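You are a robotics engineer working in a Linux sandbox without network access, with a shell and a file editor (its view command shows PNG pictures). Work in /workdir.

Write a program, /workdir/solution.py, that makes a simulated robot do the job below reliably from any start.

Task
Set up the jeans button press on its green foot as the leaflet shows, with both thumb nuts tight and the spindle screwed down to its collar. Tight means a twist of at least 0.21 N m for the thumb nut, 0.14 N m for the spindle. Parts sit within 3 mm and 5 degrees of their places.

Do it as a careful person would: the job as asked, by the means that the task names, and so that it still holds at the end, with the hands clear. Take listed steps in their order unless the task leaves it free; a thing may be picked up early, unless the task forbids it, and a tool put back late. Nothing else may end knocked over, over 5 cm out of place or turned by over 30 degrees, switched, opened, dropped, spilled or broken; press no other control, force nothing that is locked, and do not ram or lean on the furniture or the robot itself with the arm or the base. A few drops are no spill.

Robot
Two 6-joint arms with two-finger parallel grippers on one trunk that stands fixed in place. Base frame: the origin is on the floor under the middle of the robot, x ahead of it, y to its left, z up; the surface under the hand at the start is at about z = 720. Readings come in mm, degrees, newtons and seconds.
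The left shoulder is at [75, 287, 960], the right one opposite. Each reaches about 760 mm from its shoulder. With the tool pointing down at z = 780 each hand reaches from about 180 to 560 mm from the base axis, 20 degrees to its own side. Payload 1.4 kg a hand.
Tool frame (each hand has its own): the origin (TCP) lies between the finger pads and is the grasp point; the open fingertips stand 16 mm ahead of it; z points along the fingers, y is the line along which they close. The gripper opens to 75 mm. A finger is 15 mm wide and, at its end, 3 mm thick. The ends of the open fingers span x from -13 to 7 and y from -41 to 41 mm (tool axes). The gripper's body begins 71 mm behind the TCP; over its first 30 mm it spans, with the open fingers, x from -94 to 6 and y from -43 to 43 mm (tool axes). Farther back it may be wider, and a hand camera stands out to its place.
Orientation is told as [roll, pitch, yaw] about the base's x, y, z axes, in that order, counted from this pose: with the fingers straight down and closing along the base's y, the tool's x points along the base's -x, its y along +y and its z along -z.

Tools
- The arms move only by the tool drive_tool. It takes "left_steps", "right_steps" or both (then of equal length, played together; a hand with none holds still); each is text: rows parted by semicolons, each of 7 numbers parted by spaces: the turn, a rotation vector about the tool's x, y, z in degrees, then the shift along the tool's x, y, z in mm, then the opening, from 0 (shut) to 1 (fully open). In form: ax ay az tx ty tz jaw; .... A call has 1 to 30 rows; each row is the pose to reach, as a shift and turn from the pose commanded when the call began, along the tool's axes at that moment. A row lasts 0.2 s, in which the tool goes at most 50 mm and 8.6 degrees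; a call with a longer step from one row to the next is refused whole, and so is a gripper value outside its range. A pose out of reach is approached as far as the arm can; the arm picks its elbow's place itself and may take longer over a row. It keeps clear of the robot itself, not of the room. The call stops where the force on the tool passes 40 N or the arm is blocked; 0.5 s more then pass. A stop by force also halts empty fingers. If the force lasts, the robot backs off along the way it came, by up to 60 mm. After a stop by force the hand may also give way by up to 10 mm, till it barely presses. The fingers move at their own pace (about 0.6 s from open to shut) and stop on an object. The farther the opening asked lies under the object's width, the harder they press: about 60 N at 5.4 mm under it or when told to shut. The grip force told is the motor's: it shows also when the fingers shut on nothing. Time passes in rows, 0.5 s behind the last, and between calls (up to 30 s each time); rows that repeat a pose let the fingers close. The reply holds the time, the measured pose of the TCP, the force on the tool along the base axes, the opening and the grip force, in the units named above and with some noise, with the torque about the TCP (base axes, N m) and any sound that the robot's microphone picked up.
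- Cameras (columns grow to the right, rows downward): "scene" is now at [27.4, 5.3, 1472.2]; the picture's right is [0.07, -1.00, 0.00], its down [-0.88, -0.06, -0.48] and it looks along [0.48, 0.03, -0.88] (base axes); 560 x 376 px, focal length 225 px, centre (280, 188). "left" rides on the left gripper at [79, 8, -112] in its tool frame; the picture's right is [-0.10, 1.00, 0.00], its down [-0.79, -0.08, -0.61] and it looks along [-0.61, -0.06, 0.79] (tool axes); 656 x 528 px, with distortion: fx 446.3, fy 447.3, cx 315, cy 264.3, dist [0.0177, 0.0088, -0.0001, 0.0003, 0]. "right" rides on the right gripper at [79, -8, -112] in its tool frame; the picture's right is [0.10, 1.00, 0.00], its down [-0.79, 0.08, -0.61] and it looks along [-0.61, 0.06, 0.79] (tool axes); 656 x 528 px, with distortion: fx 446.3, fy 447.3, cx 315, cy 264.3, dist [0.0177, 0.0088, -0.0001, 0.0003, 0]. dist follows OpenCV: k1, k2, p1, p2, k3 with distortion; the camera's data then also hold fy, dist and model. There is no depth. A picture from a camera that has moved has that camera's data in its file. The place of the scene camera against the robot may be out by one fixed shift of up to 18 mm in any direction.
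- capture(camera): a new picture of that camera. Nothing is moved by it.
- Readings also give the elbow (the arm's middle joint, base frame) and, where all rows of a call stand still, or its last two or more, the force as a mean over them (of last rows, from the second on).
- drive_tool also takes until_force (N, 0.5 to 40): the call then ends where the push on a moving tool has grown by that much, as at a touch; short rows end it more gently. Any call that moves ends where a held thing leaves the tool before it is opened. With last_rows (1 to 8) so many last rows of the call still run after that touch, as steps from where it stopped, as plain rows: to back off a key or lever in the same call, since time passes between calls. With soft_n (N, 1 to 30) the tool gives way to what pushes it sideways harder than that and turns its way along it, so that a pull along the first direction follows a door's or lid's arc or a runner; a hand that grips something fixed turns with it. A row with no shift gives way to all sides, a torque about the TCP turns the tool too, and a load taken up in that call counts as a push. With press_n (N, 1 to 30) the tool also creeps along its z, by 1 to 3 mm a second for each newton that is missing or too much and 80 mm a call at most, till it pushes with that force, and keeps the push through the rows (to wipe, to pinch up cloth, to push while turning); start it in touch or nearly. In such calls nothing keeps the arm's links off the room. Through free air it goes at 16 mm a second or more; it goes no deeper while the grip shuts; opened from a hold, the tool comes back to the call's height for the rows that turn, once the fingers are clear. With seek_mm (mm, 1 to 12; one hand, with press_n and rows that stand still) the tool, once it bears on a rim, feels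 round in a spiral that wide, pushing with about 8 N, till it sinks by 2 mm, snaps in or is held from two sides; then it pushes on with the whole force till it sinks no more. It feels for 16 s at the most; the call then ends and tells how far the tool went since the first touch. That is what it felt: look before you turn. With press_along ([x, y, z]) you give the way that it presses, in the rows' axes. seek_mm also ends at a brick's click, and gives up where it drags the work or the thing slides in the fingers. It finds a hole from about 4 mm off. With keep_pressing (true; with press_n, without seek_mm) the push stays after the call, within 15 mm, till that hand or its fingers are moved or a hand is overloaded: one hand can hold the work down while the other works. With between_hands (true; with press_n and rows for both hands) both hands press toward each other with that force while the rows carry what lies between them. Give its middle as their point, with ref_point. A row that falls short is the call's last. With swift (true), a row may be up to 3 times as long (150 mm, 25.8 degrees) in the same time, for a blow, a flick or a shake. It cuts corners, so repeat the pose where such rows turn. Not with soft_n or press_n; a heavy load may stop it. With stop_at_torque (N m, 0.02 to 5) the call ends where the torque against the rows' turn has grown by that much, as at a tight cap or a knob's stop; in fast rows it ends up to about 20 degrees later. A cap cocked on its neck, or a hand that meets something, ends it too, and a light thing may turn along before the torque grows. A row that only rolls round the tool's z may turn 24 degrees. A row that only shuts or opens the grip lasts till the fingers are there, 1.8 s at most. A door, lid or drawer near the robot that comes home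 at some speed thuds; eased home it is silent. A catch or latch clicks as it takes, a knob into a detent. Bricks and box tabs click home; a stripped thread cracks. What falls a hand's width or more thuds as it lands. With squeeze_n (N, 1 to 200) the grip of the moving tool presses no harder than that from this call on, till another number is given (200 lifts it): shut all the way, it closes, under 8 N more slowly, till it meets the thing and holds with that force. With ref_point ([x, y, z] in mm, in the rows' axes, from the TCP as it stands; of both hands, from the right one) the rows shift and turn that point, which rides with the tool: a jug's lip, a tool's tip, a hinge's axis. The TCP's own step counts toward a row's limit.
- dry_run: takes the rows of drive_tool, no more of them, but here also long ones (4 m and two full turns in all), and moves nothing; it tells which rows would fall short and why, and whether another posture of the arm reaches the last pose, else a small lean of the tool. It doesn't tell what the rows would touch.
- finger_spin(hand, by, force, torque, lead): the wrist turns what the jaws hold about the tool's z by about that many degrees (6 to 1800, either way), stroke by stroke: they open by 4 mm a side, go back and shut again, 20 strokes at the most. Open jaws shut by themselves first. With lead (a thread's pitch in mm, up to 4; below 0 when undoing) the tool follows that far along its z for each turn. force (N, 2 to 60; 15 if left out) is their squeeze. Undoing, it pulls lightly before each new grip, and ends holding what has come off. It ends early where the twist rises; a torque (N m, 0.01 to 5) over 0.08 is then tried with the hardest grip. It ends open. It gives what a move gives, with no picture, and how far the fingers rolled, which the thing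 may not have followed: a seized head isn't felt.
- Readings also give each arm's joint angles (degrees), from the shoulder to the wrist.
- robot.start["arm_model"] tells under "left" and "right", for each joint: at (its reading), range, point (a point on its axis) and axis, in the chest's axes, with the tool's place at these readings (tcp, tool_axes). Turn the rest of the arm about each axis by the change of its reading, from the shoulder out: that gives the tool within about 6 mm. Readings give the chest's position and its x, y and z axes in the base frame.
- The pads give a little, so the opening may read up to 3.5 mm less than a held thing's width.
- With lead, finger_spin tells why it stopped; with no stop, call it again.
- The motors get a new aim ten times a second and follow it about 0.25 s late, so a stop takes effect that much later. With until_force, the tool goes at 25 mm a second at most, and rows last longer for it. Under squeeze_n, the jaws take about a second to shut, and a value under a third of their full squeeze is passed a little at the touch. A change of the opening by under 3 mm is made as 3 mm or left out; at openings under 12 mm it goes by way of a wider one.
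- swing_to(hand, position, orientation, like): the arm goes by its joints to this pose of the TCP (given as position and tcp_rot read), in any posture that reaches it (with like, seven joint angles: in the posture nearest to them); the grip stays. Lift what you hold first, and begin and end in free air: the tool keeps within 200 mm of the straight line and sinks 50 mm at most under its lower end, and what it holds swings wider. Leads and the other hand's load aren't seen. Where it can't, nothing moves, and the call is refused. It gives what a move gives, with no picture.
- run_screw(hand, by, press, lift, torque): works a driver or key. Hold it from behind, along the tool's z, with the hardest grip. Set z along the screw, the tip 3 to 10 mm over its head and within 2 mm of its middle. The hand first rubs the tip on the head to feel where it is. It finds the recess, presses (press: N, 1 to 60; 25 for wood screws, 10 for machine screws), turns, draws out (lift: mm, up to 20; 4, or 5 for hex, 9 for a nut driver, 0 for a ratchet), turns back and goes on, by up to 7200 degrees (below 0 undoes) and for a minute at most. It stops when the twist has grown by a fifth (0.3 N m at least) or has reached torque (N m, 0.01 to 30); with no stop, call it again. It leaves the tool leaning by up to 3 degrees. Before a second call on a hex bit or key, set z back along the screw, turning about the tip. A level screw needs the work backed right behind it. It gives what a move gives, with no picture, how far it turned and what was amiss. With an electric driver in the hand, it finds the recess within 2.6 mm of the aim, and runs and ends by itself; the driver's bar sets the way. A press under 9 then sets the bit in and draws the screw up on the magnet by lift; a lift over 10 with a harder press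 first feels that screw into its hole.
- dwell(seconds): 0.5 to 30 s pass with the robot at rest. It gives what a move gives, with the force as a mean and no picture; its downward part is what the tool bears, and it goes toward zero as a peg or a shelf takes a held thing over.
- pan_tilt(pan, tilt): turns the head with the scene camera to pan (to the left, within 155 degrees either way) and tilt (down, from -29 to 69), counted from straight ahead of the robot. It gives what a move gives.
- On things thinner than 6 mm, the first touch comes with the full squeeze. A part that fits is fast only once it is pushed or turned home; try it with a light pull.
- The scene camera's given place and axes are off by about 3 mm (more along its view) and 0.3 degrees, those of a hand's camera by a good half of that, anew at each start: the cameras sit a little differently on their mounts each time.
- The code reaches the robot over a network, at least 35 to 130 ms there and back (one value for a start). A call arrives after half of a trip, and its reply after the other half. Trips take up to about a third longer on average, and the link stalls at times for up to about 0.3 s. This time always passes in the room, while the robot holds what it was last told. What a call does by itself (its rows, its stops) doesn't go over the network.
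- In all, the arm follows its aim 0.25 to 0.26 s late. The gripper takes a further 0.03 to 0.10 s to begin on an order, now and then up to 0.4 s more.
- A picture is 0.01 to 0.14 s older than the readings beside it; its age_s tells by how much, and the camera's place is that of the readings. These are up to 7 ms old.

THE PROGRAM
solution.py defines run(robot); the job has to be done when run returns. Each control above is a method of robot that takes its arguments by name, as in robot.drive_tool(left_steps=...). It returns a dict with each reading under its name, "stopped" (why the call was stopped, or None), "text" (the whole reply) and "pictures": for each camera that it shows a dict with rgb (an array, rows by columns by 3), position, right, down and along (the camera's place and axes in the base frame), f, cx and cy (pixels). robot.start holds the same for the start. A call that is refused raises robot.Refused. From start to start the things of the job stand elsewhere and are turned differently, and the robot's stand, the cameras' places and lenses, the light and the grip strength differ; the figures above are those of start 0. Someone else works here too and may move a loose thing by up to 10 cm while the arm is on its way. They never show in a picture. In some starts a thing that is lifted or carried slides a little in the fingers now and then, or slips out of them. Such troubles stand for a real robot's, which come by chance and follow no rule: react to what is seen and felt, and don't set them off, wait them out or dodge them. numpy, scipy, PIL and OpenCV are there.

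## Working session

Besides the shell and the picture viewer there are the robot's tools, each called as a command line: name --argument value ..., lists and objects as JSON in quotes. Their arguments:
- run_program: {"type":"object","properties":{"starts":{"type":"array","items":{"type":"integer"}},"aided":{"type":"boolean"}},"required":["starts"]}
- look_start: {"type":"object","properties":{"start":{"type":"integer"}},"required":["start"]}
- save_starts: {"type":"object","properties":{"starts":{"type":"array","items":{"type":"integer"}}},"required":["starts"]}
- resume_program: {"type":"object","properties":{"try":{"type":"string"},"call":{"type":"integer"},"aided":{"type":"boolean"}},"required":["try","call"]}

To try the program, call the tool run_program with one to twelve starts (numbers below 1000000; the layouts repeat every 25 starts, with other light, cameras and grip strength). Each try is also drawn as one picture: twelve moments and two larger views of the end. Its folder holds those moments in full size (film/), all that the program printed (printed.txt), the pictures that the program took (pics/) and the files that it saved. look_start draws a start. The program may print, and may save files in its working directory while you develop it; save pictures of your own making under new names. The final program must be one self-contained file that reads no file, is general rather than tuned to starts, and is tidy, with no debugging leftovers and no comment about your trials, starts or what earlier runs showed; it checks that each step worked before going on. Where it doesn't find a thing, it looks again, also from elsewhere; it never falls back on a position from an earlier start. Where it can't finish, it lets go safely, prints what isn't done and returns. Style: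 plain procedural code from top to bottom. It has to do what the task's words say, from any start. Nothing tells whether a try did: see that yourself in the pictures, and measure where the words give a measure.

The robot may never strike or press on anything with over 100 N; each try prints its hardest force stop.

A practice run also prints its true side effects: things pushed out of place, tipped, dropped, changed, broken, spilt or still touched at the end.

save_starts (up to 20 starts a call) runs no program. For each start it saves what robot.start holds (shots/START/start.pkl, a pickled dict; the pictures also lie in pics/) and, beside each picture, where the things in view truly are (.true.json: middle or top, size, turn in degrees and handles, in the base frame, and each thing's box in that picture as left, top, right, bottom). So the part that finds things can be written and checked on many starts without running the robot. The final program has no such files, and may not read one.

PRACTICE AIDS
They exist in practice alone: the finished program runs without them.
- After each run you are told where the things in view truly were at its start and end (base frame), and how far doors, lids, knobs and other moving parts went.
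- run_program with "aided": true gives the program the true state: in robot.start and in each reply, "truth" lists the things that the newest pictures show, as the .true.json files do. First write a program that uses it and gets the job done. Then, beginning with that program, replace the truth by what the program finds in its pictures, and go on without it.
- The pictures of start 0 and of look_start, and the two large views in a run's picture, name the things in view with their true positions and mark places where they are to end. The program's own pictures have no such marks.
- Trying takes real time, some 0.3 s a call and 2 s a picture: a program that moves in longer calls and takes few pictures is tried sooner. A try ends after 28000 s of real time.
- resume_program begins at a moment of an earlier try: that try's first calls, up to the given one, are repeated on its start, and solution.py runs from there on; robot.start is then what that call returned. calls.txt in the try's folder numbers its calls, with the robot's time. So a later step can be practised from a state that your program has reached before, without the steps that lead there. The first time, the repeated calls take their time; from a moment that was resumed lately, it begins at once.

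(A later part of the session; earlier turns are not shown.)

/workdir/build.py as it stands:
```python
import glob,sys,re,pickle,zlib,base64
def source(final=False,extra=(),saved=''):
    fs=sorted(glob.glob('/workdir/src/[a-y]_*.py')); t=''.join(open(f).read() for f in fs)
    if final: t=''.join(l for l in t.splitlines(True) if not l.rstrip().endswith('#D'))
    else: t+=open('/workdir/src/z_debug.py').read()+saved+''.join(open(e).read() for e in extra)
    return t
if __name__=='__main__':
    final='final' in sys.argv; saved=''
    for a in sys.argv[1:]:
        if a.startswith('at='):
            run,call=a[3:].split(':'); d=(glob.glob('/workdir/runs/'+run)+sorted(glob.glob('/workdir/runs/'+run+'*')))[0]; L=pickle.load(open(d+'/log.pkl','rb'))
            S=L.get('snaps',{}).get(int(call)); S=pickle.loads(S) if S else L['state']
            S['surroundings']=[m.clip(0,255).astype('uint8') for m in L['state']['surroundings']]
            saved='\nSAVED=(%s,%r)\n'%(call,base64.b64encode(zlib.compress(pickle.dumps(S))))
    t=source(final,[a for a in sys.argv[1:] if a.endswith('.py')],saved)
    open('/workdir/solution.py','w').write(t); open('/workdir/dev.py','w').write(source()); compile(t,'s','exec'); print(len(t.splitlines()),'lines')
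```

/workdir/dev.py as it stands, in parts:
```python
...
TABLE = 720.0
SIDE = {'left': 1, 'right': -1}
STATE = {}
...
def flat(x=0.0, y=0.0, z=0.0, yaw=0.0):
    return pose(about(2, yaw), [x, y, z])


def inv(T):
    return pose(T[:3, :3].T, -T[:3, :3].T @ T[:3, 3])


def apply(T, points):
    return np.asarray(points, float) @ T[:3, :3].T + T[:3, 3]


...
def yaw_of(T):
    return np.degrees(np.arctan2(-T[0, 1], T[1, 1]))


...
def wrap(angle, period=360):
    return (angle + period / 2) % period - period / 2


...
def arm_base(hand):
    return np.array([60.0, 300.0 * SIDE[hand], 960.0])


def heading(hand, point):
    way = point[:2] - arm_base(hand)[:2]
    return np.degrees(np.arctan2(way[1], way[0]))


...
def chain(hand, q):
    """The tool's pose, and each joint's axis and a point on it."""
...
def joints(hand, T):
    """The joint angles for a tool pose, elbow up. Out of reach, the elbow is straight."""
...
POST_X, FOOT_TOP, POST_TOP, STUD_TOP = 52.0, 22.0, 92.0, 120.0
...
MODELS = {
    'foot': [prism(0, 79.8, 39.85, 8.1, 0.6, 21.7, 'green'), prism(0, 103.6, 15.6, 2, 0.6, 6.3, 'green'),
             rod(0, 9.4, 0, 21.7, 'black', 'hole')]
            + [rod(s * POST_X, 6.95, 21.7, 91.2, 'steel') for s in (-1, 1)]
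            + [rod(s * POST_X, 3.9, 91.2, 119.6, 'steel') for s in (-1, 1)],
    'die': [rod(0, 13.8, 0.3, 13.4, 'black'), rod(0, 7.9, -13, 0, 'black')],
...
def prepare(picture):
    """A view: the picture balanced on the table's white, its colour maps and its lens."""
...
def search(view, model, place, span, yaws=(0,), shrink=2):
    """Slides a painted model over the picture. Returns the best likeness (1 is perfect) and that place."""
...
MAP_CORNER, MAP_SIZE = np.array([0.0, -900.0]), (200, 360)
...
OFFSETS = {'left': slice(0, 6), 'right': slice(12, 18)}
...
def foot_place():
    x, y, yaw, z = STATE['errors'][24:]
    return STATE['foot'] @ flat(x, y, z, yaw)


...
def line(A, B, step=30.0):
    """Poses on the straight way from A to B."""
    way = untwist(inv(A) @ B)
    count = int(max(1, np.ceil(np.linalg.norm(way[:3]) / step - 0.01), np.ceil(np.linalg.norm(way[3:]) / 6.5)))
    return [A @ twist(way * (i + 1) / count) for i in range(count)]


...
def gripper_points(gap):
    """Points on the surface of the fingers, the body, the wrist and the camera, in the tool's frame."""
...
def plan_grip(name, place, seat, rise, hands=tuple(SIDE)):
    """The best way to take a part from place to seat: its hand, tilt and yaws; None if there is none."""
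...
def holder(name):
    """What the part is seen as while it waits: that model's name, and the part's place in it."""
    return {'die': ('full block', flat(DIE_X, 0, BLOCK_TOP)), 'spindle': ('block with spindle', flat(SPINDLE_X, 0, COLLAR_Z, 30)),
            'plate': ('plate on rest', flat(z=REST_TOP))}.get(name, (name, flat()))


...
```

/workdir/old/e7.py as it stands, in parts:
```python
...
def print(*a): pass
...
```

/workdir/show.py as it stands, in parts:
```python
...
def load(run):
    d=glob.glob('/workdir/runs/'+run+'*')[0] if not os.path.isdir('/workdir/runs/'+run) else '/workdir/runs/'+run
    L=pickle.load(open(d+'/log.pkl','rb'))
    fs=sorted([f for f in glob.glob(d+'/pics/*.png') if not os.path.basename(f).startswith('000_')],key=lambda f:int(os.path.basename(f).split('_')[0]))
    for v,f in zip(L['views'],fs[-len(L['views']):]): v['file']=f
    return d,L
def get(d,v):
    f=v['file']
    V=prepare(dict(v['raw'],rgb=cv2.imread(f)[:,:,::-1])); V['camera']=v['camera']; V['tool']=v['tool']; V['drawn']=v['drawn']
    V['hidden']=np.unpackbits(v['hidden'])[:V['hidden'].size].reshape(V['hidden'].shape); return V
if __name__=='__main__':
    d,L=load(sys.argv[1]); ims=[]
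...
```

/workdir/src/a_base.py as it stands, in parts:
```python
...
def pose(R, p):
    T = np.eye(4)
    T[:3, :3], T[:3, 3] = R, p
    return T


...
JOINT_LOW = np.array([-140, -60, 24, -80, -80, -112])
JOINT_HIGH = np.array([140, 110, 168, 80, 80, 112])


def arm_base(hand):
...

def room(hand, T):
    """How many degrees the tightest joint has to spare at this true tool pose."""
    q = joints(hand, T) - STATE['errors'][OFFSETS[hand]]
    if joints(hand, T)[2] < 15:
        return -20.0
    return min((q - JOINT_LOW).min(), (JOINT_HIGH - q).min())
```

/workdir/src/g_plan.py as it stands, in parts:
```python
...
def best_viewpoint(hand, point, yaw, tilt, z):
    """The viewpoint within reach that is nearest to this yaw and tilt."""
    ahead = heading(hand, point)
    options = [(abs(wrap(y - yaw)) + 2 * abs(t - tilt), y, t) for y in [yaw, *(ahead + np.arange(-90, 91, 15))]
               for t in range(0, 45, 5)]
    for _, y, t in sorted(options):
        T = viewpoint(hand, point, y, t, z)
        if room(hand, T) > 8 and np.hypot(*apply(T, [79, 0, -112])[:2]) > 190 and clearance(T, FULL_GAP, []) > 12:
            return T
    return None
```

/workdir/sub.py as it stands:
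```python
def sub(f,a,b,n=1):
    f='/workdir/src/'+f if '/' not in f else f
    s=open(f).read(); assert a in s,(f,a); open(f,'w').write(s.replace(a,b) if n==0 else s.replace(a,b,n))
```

run_program --starts '[0]'

```text
start 0: the program ran to its end; ended at 73 s after 605 calls; force stops 0; side effects: none; picture: runs/027_start0/film.png
truly, at the start (base frame, mm): cup die middle [437.0, -98.0, 756.0], turned -97.0 degrees; punch plate middle [431.0, 342.0, 743.0], turned -79.0 degrees; bridge middle [257.0, 10.0, 733.0], turned 108.0 degrees; spring sleeve middle [541.0, 149.0, 738.0], turned 28.0 degrees; spring sleeve middle [396.0, 216.0, 738.0], turned -64.0 degrees; thumb nut middle [375.0, -266.0, 728.0], turned -21.0 degrees; thumb nut middle [299.0, -253.0, 728.0], turned 111.0 degrees; spindle middle [426.0, -183.0, 765.0], turned -97.0 degrees; die block middle [431.0, -143.0, 738.0], turned -97.0 degrees; scrap tray middle [417.0, -425.0, 737.0], turned -90.0 degrees; plate rest middle [431.0, 342.0, 731.0], turned -79.0 degrees
truly, at the end (base frame, mm): cup die middle [437.0, -98.0, 756.0], turned -97.0 degrees; punch plate middle [431.0, 342.0, 743.0], turned -79.0 degrees; bridge middle [257.0, 10.0, 733.0], turned 108.0 degrees; spring sleeve middle [541.0, 149.0, 738.0], turned 28.0 degrees; spring sleeve middle [396.0, 216.0, 738.0], turned -64.0 degrees; thumb nut middle [375.0, -266.0, 728.0], turned -21.0 degrees; thumb nut middle [299.0, -253.0, 728.0], turned 111.0 degrees; spindle middle [426.0, -183.0, 765.0], turned -97.0 degrees; plate rest middle [431.0, 342.0, 731.0], turned -79.0 degrees; scrap tray middle [417.0, -425.0, 737.0], turned -90.0 degrees; clamp nut middle [407.0, -650.0, 869.0], turned -90.0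 degrees; grader lid middle [407.0, -650.0, 844.0], turned -90.0 degrees; die block middle [431.0, -143.0, 738.0], turned -97.0 degrees; red sieve middle [407.0, -650.0, 822.0], turned -90.0 degrees; cracked sieve middle [407.0, -650.0, 801.0], turned -90.0 degrees
left hand would fall short: row 13, 14, 15, 16, 17, 18, 19, 20, 21, 22, 23, 24, 25, 26, 27, 28, 29 (row 13: the arm would meet the robot's body; short by 6.0 mm and 0.0 degrees; no clear posture reaches the last pose from here) ['stopped', 'text', 'left hand would fall short', 'pictures']
left hand would fall short: row 25, 26, 27, 28, 29 (row 25: the arm would meet the robot's body; short by 4.0 mm and 0.0 degrees; no clear posture reaches the last pose from here; it does with the tool turned by [-11.0, -10.0, 0.0] degrees about the base axes) ['stopped', 'text', 'left hand would fall short', 'pictures']
left hand would fall short: row 19, 20, 21, 22, 23, 24, 25, 26, 27, 28, 29 (row 19: the arm would meet the robot's body; short by 11.0 mm and 0.0 degrees; no clear posture reaches the last pose from here) ['stopped', 'text', 'left hand would fall short', 'pictures']
```

```bash
cd /workdir && cat > t_body.py <<'E'
from show import *
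import re
STATE.update(errors=np.zeros(28),clouds={})
D=pickle.load(open('runs/027_start0/dry.pkl','rb'))
B=[];OK=[];why={}
for Ts,t in D:
    m=re.search(r'\(row (\d+): ([^;]*);',t)
    n=int(m.group(1)) if m else 30
    w=m.group(2) if m else 'none'; why[w[:30]]=why.get(w[:30],0)+1
    OK+=Ts[:n-1]
    if m and 'body' in w and n>1: B.append(Ts[n-1])
if __name__=='__main__':
    print(why,len(B))
    def pts(T):
        _,_,P=chain('left',joints('left',T))
        return np.r_[apply(T,gripper_points(45)[::3]),P[3:5]]
    # picture: points of free poses, in side view for strips of y
    ims=[]
    F=np.vstack([pts(T) for T in OK[::2]])
    for y0,y1 in ((-200,-60),(-60,60),(60,200),(200,260),(260,340),(340,420),(420,560)):
        im=np.full((480,200,3),255,np.uint8); s=F[(F[:,1]>y0)&(F[:,1]<y1)]
        u=(s[:,0]/1.5).astype(int); v=((1200-s[:,2])).astype(int); k=(u>=0)&(u<200)&(v>=0)&(v<480); im[v[k],u[k]]=(200,150,0)
        for x in range(0,300,50): cv2.line(im,(int(x/1.5),0),(int(x/1.5),480),(0,0,0),1); cv2.putText(im,str(x),(int(x/1.5),470),0,.35,(0,0,255))
        for z in range(750,1200,50): cv2.line(im,(0,1200-z),(200,1200-z),(0,0,0),1); cv2.putText(im,str(z),(0,1198-z),0,.35,(0,0,255))
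        cv2.putText(im,'%d..%d'%(y0,y1),(50,15),0,.5,(0,0,255)); ims.append(im)
    cv2.imwrite('v/a.png',np.hstack(ims))
E
python3 t_body.py
```

```text
{"the arm would meet the robot's": 493, 'joint 6 at its end (1 is at th': 12, 'none': 96} 493
```

View /workdir/v/a.png

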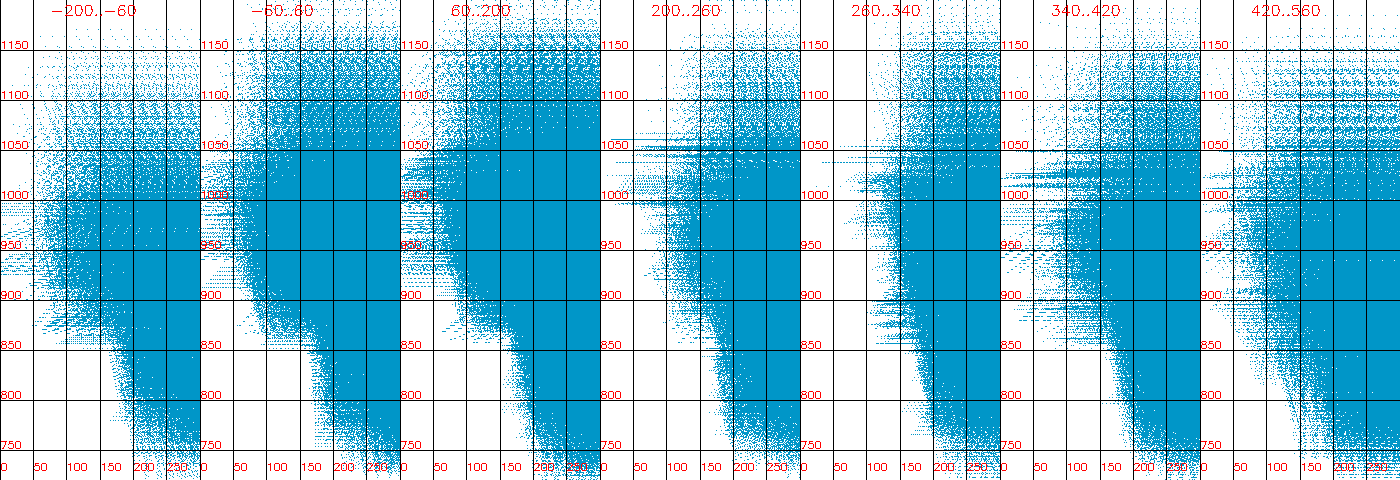

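```bash
cd /workdir && cat > t_body2.py <<'E'
from t_body import *
from scipy.optimize import least_squares
np.set_printoptions(precision=1,suppress=True,linewidth=220)
# gripper as spheres (tool frame) fitted along with body
def dist(p,T):
    X0,Z0,Y0,R,Z1,sx=p[:6]; S=p[6:].reshape(-1,4)
    c=apply(T,S[:,:3]); r=S[:,3]
    d=np.c_[c[:,0]-X0,np.abs(c[:,1])-Y0,c[:,2]-Z0]; box=np.linalg.norm(np.maximum(d,0),axis=1)+np.minimum(d.max(1),0)
    e=np.c_[np.hypot(c[:,0]-sx,c[:,1]-300)-R,c[:,2]-Z1]; cyl=np.linalg.norm(np.maximum(e,0),axis=1)+np.minimum(e.max(1),0)
    return np.r_[box-r,cyl-r]
p0=np.r_[150,850,430,60,1000,70, 0,0,0,35, -44,0,-80,55, 79,0,-112,25, -44,0,-150,40, -44,0,-210,40.]
f=lambda p:np.r_[[dist(p,T).min()+4 for T in B],(p-p0)*np.r_[[.02]*6,[.15]*20]]
r=least_squares(f,p0,loss='soft_l1',f_scale=5); p=r.x; print(p[:6]); print(p[6:].reshape(-1,4))
e=np.array([dist(p,T).min() for T in B]); w=np.array([dist(p,T).argmin() for T in B])
print(np.percentile(e,[1,5,25,50,75,95,99,100]), np.bincount(w))
for i in np.argsort(-e)[:12]: print(e[i].round(),B[i][:3,3],round(yaw_of(B[i])),joints('left',B[i]))
E
python3 t_body2.py
```

```text
[ 155.1  855.9  420.9   46.7 1018.3   63.3]
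[[ -21.3   -1.    -9.9   53. ]
 [ -40.5   -2.   -73.3   78.3]
 [  89.3    9.3 -122.5   19.4]
 [ -44.     0.  -150.    40. ]
 [ -44.     0.  -210.    40. ]]
[-27.2 -16.1  -7.9  -3.6  -0.3   5.8  12.4  70.7] [131 184  83   0   0   0  48  47]
71.0 [126.  -50.5 959.1] -17 [-88.4   9.9 100.   57.1  32.8  67.1]
46.0 [108.   -9.7 939.4] -2 [-81.3   8.7 103.2  65.2  14.7  78.7]
40.0 [108.  -85.6 928.5] -21 [-91.1  17.5  97.6  51.3  32.6  65.9]
35.0 [108.   -1.8 928.6] -5 [-81.1   7.2 107.5  61.7  14.5  75.6]
18.0 [144.  362.4 940.4] 43 [ 38.3 -27.9 134.5  73.4  -0.    4.2]
12.0 [126.  204.5 927.8] -118 [-71.3 -29.4 138.1  71.2  -0.  -46.6]
10.0 [207.  438.6 833.9] 97 [ 49.4  -1.9 141.2  37.3   3.7  47.1]
9.0 [225.  279.3 825.5] -9 [ -7.5  -1.4 143.9  37.4  -0.   -1.1]
8.0 [207.  287.9 833.6] 66 [  5.3 -16.8 153.1  41.3   4.4  60.8]
8.0 [216.  459.8 738.3] 120 [ 55.9  23.1 143.4  13.5  -0.   63.7]
8.0 [180.  314.4 928.6] 87 [ 25.5 -31.  138.7  72.3  -0.   61.3]
8.0 [171.  268.1 903.7] -81 [-32.6 -29.  143.5  65.5  -0.  -48.6]
```

```bash
cd /workdir && python3 - <<'E'
from sub import sub
sub('src/a_base.py','''def room(hand, T):
    """How many degrees the tightest joint has to spare at this true tool pose."""
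    q = joints(hand, T) - STATE['errors'][OFFSETS[hand]]
    if joints(hand, T)[2] < 15:
        return -20.0
    return min((q - JOINT_LOW).min(), (JOINT_HIGH - q).min())

''','''def off_body(hand, T):
    """How far the hand stays from the robot's platform, mast and shoulder at this true tool pose."""
    read = chain(hand, joints(hand, T) - STATE['errors'][OFFSETS[hand]])[0]
    x, y, z = apply(read, HAND_BALLS[:, :3]).T
    platform = np.linalg.norm(np.maximum([x - 155, np.abs(y) - 420, z - 856], 0), axis=0)
    shoulder = np.linalg.norm(np.maximum([np.hypot(x - 63, np.abs(y) - 300) - 47, z - 1018], 0), axis=0)
    return (np.min([platform, shoulder, np.hypot(x, y) - 70], axis=0) - HAND_BALLS[:, 3]).min()


def room(hand, T):
    """What the arm has to spare at this true tool pose: degrees in its tightest joint, or mm to the robot's body."""
    q = joints(hand, T) - STATE['errors'][OFFSETS[hand]]
    if joints(hand, T)[2] < 15:
        return -20.0
    return min((q - JOINT_LOW).min(), (JOINT_HIGH - q).min(), off_body(hand, T) - 6)
''')
sub('src/a_base.py',"JOINT_HIGH = np.array([140, 110, 168, 80, 80, 112])\n","JOINT_HIGH = np.array([140, 110, 168, 80, 80, 112])\nHAND_BALLS = np.array([(-21, 0, -10, 53), (-41, 0, -73, 78), (89, 0, -122, 21)], float)   # middle and radius\n")
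sub('src/g_plan.py'," and np.hypot(*apply(T, [79, 0, -112])[:2]) > 190","")
E
python3 build.py; ls shots/0; python3 - <<'E'
import json,glob
print(open(glob.glob('/workdir/shots/0/*scene*.true.json')[0] if glob.glob('/workdir/shots/0/*scene*.true.json') else glob.glob('/workdir/shots/0/pics/*scene*.true.json')[0]).read()[:900])
E
cat t_map.py | head -30
```

```text
1271 lines
pics
start.pkl
{"time_s": 0.0, "things": [{"name": "cup die", "centre": [437.0, -98.0, 756.0], "size": [28.0, 28.0, 27.0], "yaw": -97.0, "tilt": 0, "foot_top_z": [743.0, 770.0], "box": [316, 180, 324, 188]}, {"name": "punch plate", "centre": [431.0, 342.0, 743.0], "size": [136.0, 32.0, 26.0], "yaw": -79.0, "tilt": 0, "foot_top_z": [730.0, 756.0], "box": [182, 174, 220, 186]}, {"name": "bridge", "centre": [257.0, 10.0, 733.0], "size": [136.0, 32.0, 26.0], "yaw": 108.0, "tilt": 0, "foot_top_z": [720.0, 746.0], "box": [266, 223, 307, 242]}, {"name": "spring sleeve", "centre": [541.0, 149.0, 738.0], "size": [26.0, 25.0, 36.0], "yaw": 28.0, "tilt": 0, "foot_top_z": [720.0, 756.0]}, {"name": "spring sleeve", "centre": [396.0, 216.0, 738.0], "size": [26.0, 25.0, 36.0], "yaw": -64.0, "tilt": 0, "foot_top_z": [720.0, 756.0], "box": [229, 187, 238, 197]}, {"name": "thumb nut", "centre": [375.0, -266.0, 728.0], "
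from dev import *
ims=[]
for s in (0,1,3,5,8,10):
    L=pickle.load(open(f'runs/006_start{s}/log.pkl','rb')); r=L[1][2]; V=prepare(r['pictures']['scene']); S=[x for x in sightings(V)][:8]
    S=sorted(S,key=lambda x:x[1]!='foot'); low,tall=map_surroundings(V,[(MODELS[n],T) for l,n,T in S if l>0.8])
    ground = np.c_[np.indices(MAP_SIZE).reshape(2, -1).T * CELL + MAP_CORNER, np.full(np.prod(MAP_SIZE), TABLE)]
    im=sample(V['rgb'], project(V, apply(inv(V['camera']), ground)).reshape(*MAP_SIZE, 2))[:,:,::-1].clip(0,255)
    im[tall==0]*=[.6,.6,1.2]; im[(low==0)&(tall>0)]*=[1.3,.7,.5]; ims.append(im[::-1,::-1].clip(0,255).astype(np.uint8))
cv2.imwrite('v/a.png',cv2.resize(np.vstack([np.hstack(ims[i:i+2]) for i in (0,2,4)]),None,fx=2,fy=2))
```

```bash
cd /workdir && cat > t_plan.py <<'E'
from dev import *
import sys,glob,json
def layout(s):
    th=json.load(open(glob.glob(f'shots/{s}/pics/*scene*.true.json')[0]))['things']
    g=lambda n:[flat(*t['centre'][:2],TABLE,t['yaw']) for t in th if t['name']==n]
    return th,g
FEET={}
def foot_of(s):
    if s in (5,23): return flat(474,-55,TABLE,45)
    if s in (14,24): return flat(474,-126,TABLE,45)
    r=pickle.load(open(f'shots/{s}/start.pkl','rb')); V=prepare(r['pictures']['scene'])
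    c=[(search(V,MODELS['foot'],flat(x,y,TABLE,90),6,(0,),1)[0],x,y) for x in (417,466,515) for y in (50,100,150)]
    _,x,y=max(c); return flat(x,y,TABLE,90)
STEPS=[('die',flat(z=FOOT_TOP),18),('sleeve',flat(-POST_X,0,FOOT_TOP),103),('sleeve',flat(POST_X,0,FOOT_TOP),103),('plate',flat(z=58),67),('bridge',flat(z=92),33),('nut',flat(-POST_X,0,110),15),('nut',flat(POST_X,0,110),15),('spindle',flat(z=118),50)]
def setup(s):
    STATE.update(errors=np.zeros(28),clouds={},fitted=[],foot=foot_of(s),surroundings=[np.full(MAP_SIZE,500.)]*2)
    th,g=layout(s)
    B=g('die block')[0]; sp=g('spindle')
    if sp and apply(inv(B),sp[0][:3,3])[0]<0: B=B@flat(yaw=180)
    STATE['loose']=[(1,'bridge',T) for T in g('bridge')]+[(1,'sleeve',T) for T in g('spring sleeve')]+[(1,'nut',T) for T in g('thumb nut')]+[(1,'full block',B)]+[(1,'plate on rest',T) for T in g('plate rest')]
if __name__=='__main__':
  for s in range(25):
    setup(s); out='%2d %s '%(s,STATE['foot'][:2,3].round())
    for name,seat,rise in STEPS:
        seen_as,inside=holder(name)
        c=[x for x in STATE['loose'] if x[1]==seen_as or 'block' in x[1] and 'block' in seen_as]
        ps=[(plan_grip(name,x[2]@inside,foot_place()@seat,rise),x) for x in c]
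        ps=sorted(ps,key=lambda p:-(p[0] or {'ease':0})['ease'])
        if not ps: out+=' %s:??'%name[:3]; continue
        p,x=ps[0]
        out+=' %s:%s'%(name[:3],'%s%d/%.2f'%(p['hand'][0],p['tilt'],p['ease']) if p else 'NONE%s'%(x[2]@inside)[:2,3].round())
        if name!='die': STATE['loose']=[y for y in STATE['loose'] if y is not x]
        STATE['fitted'].append((name,seat))
    print(out,flush=True)
E
time python3 t_plan.py
```

```text
 0 [417.  50.]  die:r20/0.26 sle:l30/0.87 sle:l30/0.87 pla:l15/0.78 bri:l15/0.88 nut:r15/0.99 nut:l30/0.77 spi:l40/0.60
 1 [466. 100.]  die:l50/0.26 sle:l30/0.87 sle:l30/0.87 pla:l20/0.57 bri:l20/0.77 nut:l15/1.00 nut:l15/0.97 spi:r50/0.37
 2 [417.  50.]  die:r20/0.26 sle:l30/0.87 sle:r30/0.83 pla:l15/0.81 bri:l15/0.52 nut:l15/1.00 nut:l25/0.91 spi:r30/0.56
 3 [515.  50.]  die:l50/0.26 sle:l30/0.87 sle:?? pla:l35/0.57 bri:l35/0.70 nut:l40/0.52 nut:l35/0.61 spi:r50/0.39Traceback (most recent call last):
  File "/workdir/t_plan.py", line 23, in <module>
    setup(s); out='%2d %s '%(s,STATE['foot'][:2,3].round())
    ~~~~~^^^
  File "/workdir/t_plan.py", line 18, in setup
    B=g('die block')[0]; sp=g('spindle')
      ~~~~~~~~~~~~~~^^^
IndexError: list index out of range

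real	0m22.283s
user	0m22.212s
sys	0m0.091s
```

```bash
cd /workdir && python3 - <<'E'
from sub import sub
sub('t_plan.py',"""    th=json.load(open(glob.glob(f'shots/{s}/pics/*scene*.true.json')[0]))['things']
""","""    th=[t for f in glob.glob(f'shots/{s}/pics/*.true.json') for t in json.load(open(f))['things']]
    if s<12: th+=pickle.load(open(f'runs/006_start{s}/log.pkl','rb'))[1][2]['truth']
    th=list({(t['name'],tuple(np.round(np.array(t['centre'])/8))):t for t in th}.values())
""")
sub('t_plan.py',"B=g('die block')[0];","B=(g('die block')+[flat(-900,0,0)])[0];")
E
time python3 t_plan.py
```

```text
 0 [417.  50.]  die:r20/0.26 sle:l30/0.87 sle:l30/0.87 pla:l15/0.78 bri:l15/0.88 nut:r15/0.99 nut:l30/0.77 spi:l40/0.60
 1 [466. 100.]  die:l50/0.26 sle:l30/0.87 sle:l30/0.87 pla:l20/0.57 bri:l20/0.77 nut:l15/1.00 nut:l15/0.97 spi:r50/0.37
 2 [417.  50.]  die:r20/0.26 sle:l30/0.87 sle:r30/0.83 pla:l15/0.81 bri:l15/0.52 nut:l15/1.00 nut:l25/0.91 spi:r30/0.56
 3 [515.  50.]  die:l50/0.26 sle:l30/0.87 sle:?? pla:l35/0.57 bri:l35/0.70 nut:l40/0.52 nut:l35/0.61 spi:r50/0.39Traceback (most recent call last):
  File "<stdin>", line 2, in <module>
  File "/workdir/sub.py", line 3, in sub
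    s=open(f).read(); assert a in s,(f,a); open(f,'w').write(s.replace(a,b) if n==0 else s.replace(a,b,n))
      ~~~~^^^
FileNotFoundError: [Errno 2] No such file or directory: '/workdir/src/t_plan.py'
Traceback (most recent call last):
  File "/workdir/t_plan.py", line 23, in <module>
    setup(s); out='%2d %s '%(s,STATE['foot'][:2,3].round())
    ~~~~~^^^
  File "/workdir/t_plan.py", line 18, in setup
    B=g('die block')[0]; sp=g('spindle')
      ~~~~~~~~~~~~~~^^^
IndexError: list index out of range

real	0m21.996s
user	0m21.961s
sys	0m0.069s
```

```bash
cd /workdir && cat sub.py; python3 - <<'E'
from sub import sub
sub('/workdir/t_plan.py',"""    th=json.load(open(glob.glob(f'shots/{s}/pics/*scene*.true.json')[0]))['things']
""","""    th=[t for f in glob.glob(f'shots/{s}/pics/*.true.json') for t in json.load(open(f))['things']]
    if s<12: th+=pickle.load(open(f'runs/006_start{s}/log.pkl','rb'))[1][2]['truth']
    th=list({(t['name'],tuple(np.round(np.array(t['centre'])/8))):t for t in th}.values())
""")
sub('/workdir/t_plan.py',"B=g('die block')[0];","B=(g('die block')+[flat(-900,0,0)])[0];")
E
time python3 t_plan.py
```

```text
def sub(f,a,b,n=1):
    f='/workdir/src/'+f if '/' not in f else f
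    s=open(f).read(); assert a in s,(f,a); open(f,'w').write(s.replace(a,b) if n==0 else s.replace(a,b,n))
 0 [417.  50.]  die:r20/0.26 sle:l30/0.87 sle:l30/0.87 pla:l15/0.78 bri:l15/0.88 nut:r15/0.99 nut:l30/0.77 spi:l40/0.60
 1 [466. 100.]  die:l50/0.26 sle:l30/0.87 sle:l30/0.87 pla:l20/0.57 bri:l20/0.77 nut:l15/1.00 nut:l15/0.97 spi:r50/0.37
 2 [417.  50.]  die:r20/0.26 sle:l30/0.87 sle:r30/0.83 pla:l15/0.81 bri:l15/0.52 nut:l15/1.00 nut:l25/0.91 spi:r30/0.56
 3 [515.  50.]  die:l50/0.26 sle:l30/0.87 sle:l40/0.78 pla:l35/0.57 bri:l35/0.70 nut:l40/0.52 nut:l35/0.61 spi:r50/0.39
 4 [466. 150.]  die:NONE[-945.    0.] sle:l30/0.87 sle:l30/0.86 pla:?? bri:l20/0.76 nut:l25/0.91 nut:l45/0.67 spi:NONE[-860.    0.]
 5 [474. -55.]  die:r20/0.28 sle:l30/0.87 sle:l30/0.86 pla:?? bri:NONE[624. -86.] nut:r15/1.00 nut:r25/0.61 spi:r20/0.63
 6 [515.  50.]  die:r50/0.25 sle:l30/0.87 sle:l30/0.87 pla:?? bri:l30/0.51 nut:r35/0.55 nut:l50/0.21 spi:r50/0.39
 7 [417.  50.]  die:r20/0.26 sle:l30/0.87 sle:l30/0.87 pla:l15/0.81 bri:l15/0.76 nut:r15/0.99 nut:l15/0.95 spi:r30/0.57
 8 [417.  50.]  die:r20/0.26 sle:l30/0.87 sle:l30/0.80 pla:l15/0.82 bri:l15/0.76 nut:r15/1.00 nut:l40/0.68 spi:l40/0.59
 9 [515.  50.]  die:l50/0.26 sle:r30/0.87 sle:l30/0.87 pla:l35/0.65 bri:l35/0.65 nut:r35/0.56 nut:l45/0.51 spi:r50/0.38
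10 [515.  50.]  die:l50/0.26 sle:r30/0.87 sle:l30/0.87 pla:NONE[663. 233.] bri:l35/0.67 nut:r35/0.55 nut:r35/0.18 spi:l55/0.39
11 [515. 100.]  die:l50/0.26 sle:l30/0.87 sle:l30/0.87 pla:l30/0.63 bri:l35/0.67 nut:l20/0.64 nut:l15/1.00 spi:r50/0.30
12 [417. 100.]  die:l50/0.25 sle:l30/0.86 sle:l30/0.87 pla:l15/0.79 bri:r30/0.81 nut:l15/0.96 nut:l40/0.70 spi:l50/0.54
13 [515.  50.]  die:l50/0.26 sle:l35/0.82 sle:?? pla:l30/0.45 bri:l35/0.71 nut:l40/0.53 nut:l45/0.56 spi:r50/0.38
14 [ 474. -126.]  die:r20/0.28 sle:l35/0.82 sle:r45/0.75 pla:NONE[617.   0.] bri:r35/0.77 nut:r15/1.00 nut:r15/0.88 spi:r10/0.84
15 [417.  50.]  die:l50/0.26 sle:r30/0.87 sle:r30/0.85 pla:l15/0.80 bri:l15/0.38 nut:r15/0.99 nut:l15/0.96 spi:r30/0.55
16 [466.  50.]  die:r20/0.26 sle:r30/0.87 sle:l35/0.82 pla:l25/0.74 bri:l25/0.72 nut:l15/0.78 nut:l35/0.70 spi:r50/0.46
17 [417.  50.]  die:NONE[-945.    0.] sle:r30/0.87 sle:r35/0.75 pla:l25/0.46 bri:l15/0.86 nut:r15/1.00 nut:l25/0.86 spi:NONE[-860.    0.]
18 [515. 100.]  die:l50/0.26 sle:l30/0.87 sle:l25/0.83 pla:NONE[622. 262.] bri:l30/0.59 nut:l20/0.63 nut:l15/0.99 spi:r50/0.30
19 [466. 100.]  die:l50/0.26 sle:l30/0.87 sle:l30/0.77 pla:NONE[631. 272.] bri:l20/0.81 nut:l25/0.75 nut:l35/0.50 spi:l25/0.71
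20 [515.  50.]  die:NONE[-945.    0.] sle:l30/0.87 sle:l25/0.83 pla:?? bri:l35/0.72 nut:r35/0.55 nut:l15/0.81 spi:NONE[-860.    0.]
21 [417. 100.]  die:r20/0.27 sle:r30/0.86 sle:l30/0.87 pla:l15/0.80 bri:l15/0.89 nut:l15/1.00 nut:l40/0.70 spi:l50/0.55
22 [417.  50.]  die:r20/0.26 sle:r30/0.87 sle:l30/0.87 pla:l15/0.80 bri:r35/0.73 nut:r15/1.00 nut:r30/0.58 spi:l40/0.60
23 [474. -55.]  die:r20/0.28 sle:l30/0.87 sle:l30/0.87 pla:?? bri:NONE[613. 163.] nut:r15/0.99 nut:r25/0.61 spi:r20/0.61
24 [ 474. -126.]  die:r20/0.27 sle:r35/0.81 sle:NONE[756. 102.] pla:?? bri:r25/0.85 nut:r15/1.00 nut:r15/0.89 spi:r10/0.82
real	2m9.985s
user	2m9.597s
sys	0m0.189s
```

```bash
cd /workdir && cat > t_far.py <<'E'
from t_plan import *
for s in range(25):
    th,g=layout(s); out=''
    names=[t['name'] for t in th]
    miss=[n for n,c in (('cup die',1),('spring sleeve',2),('punch plate',1),('bridge',1),('thumb nut',2),('spindle',1)) if names.count(n)<c]
    for t in th:
        if t['name'] in ('cup die','spring sleeve','punch plate','bridge','thumb nut','spindle'):
            p=np.array(t['centre']); d={h:np.hypot(*(p-arm_base(h))[:2]) for h in SIDE}
            if min(d.values())>(515 if t['name'] in('punch plate','bridge') else 610) or p[0]<235: out+=' | %s %s yaw %d'%(t['name'][-6:],p[:2],t['yaw'])+''.join(' %s%d@%d'%(h[0],d[h],wrap(t['yaw']-heading(h,p),180)) for h in SIDE)
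    print(s,out,'MISSING %s'%miss if miss else '')
E
python3 t_far.py
```

```text
0  
1  
2  | bridge [558.  76.] yaw -12 l546@12 r624@-49 
3  |  plate [575. 249.] yaw -82 l517@-76 r752@51 | mb nut [626.  65.] yaw 127 l612@-30 r673@-85 | sleeve [683. 282.] yaw 0 l623@1 r852@-43 
4  
5  |  plate [659.  85.] yaw -136 l636@63 r712@11 | bridge [624. -86.] yaw 100 l683@-45 r603@79 
6  |  plate [690. 260.] yaw -89 l631@-85 r842@49 | mb nut [649.  21.] yaw -150 l651@55 r670@1 
7  
8  
9  | mb nut [660.  60.] yaw 2 l646@23 r699@-28 
10  |  plate [663. 233.] yaw -73 l606@-66 r804@65 
11  | up die [617. -48.] yaw -102 l656@-70 r611@53 
12  
13  | mb nut [664.  69.] yaw 137 l646@-22 r707@-74 MISSING ['spring sleeve']
14  |  plate [617.   0.] yaw -148 l632@60 r632@3 | bridge [535.  81.] yaw 62 l523@86 r608@23 | sleeve [ 674. -120.] yaw 168 l743@22 r639@-28 
15  | bridge [578. 210.] yaw 81 l525@-89 r726@36 
16  |  plate [581. 279.] yaw -66 l521@-63 r778@65 
17  |  plate [563. 167.] yaw -115 l520@79 r686@22 
18  |  plate [622. 262.] yaw -77 l563@-73 r794@58 
19  |  plate [631. 272.] yaw -89 l571@-86 r808@45 
20  | up die [ 651. -124.] yaw -68 l727@-32 r616@-84 |  plate [668. 276.] yaw -55 l608@-52 r837@81 | pindle [ 684. -203.] yaw -68 l801@-29 r631@-76 
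21  | mb nut [606.   3.] yaw 35 l621@63 r624@5 
22  | bridge [551.  30.] yaw 66 l560@-85 r591@32 
23  |  plate [692.  27.] yaw -145 l688@58 r711@7 | bridge [613. 163.] yaw 175 l569@8 r721@-44 
24  |  plate [752. -54.] yaw -172 l777@35 r734@-11 | sleeve [756. 102.] yaw 6 l723@21 r803@-24 
```

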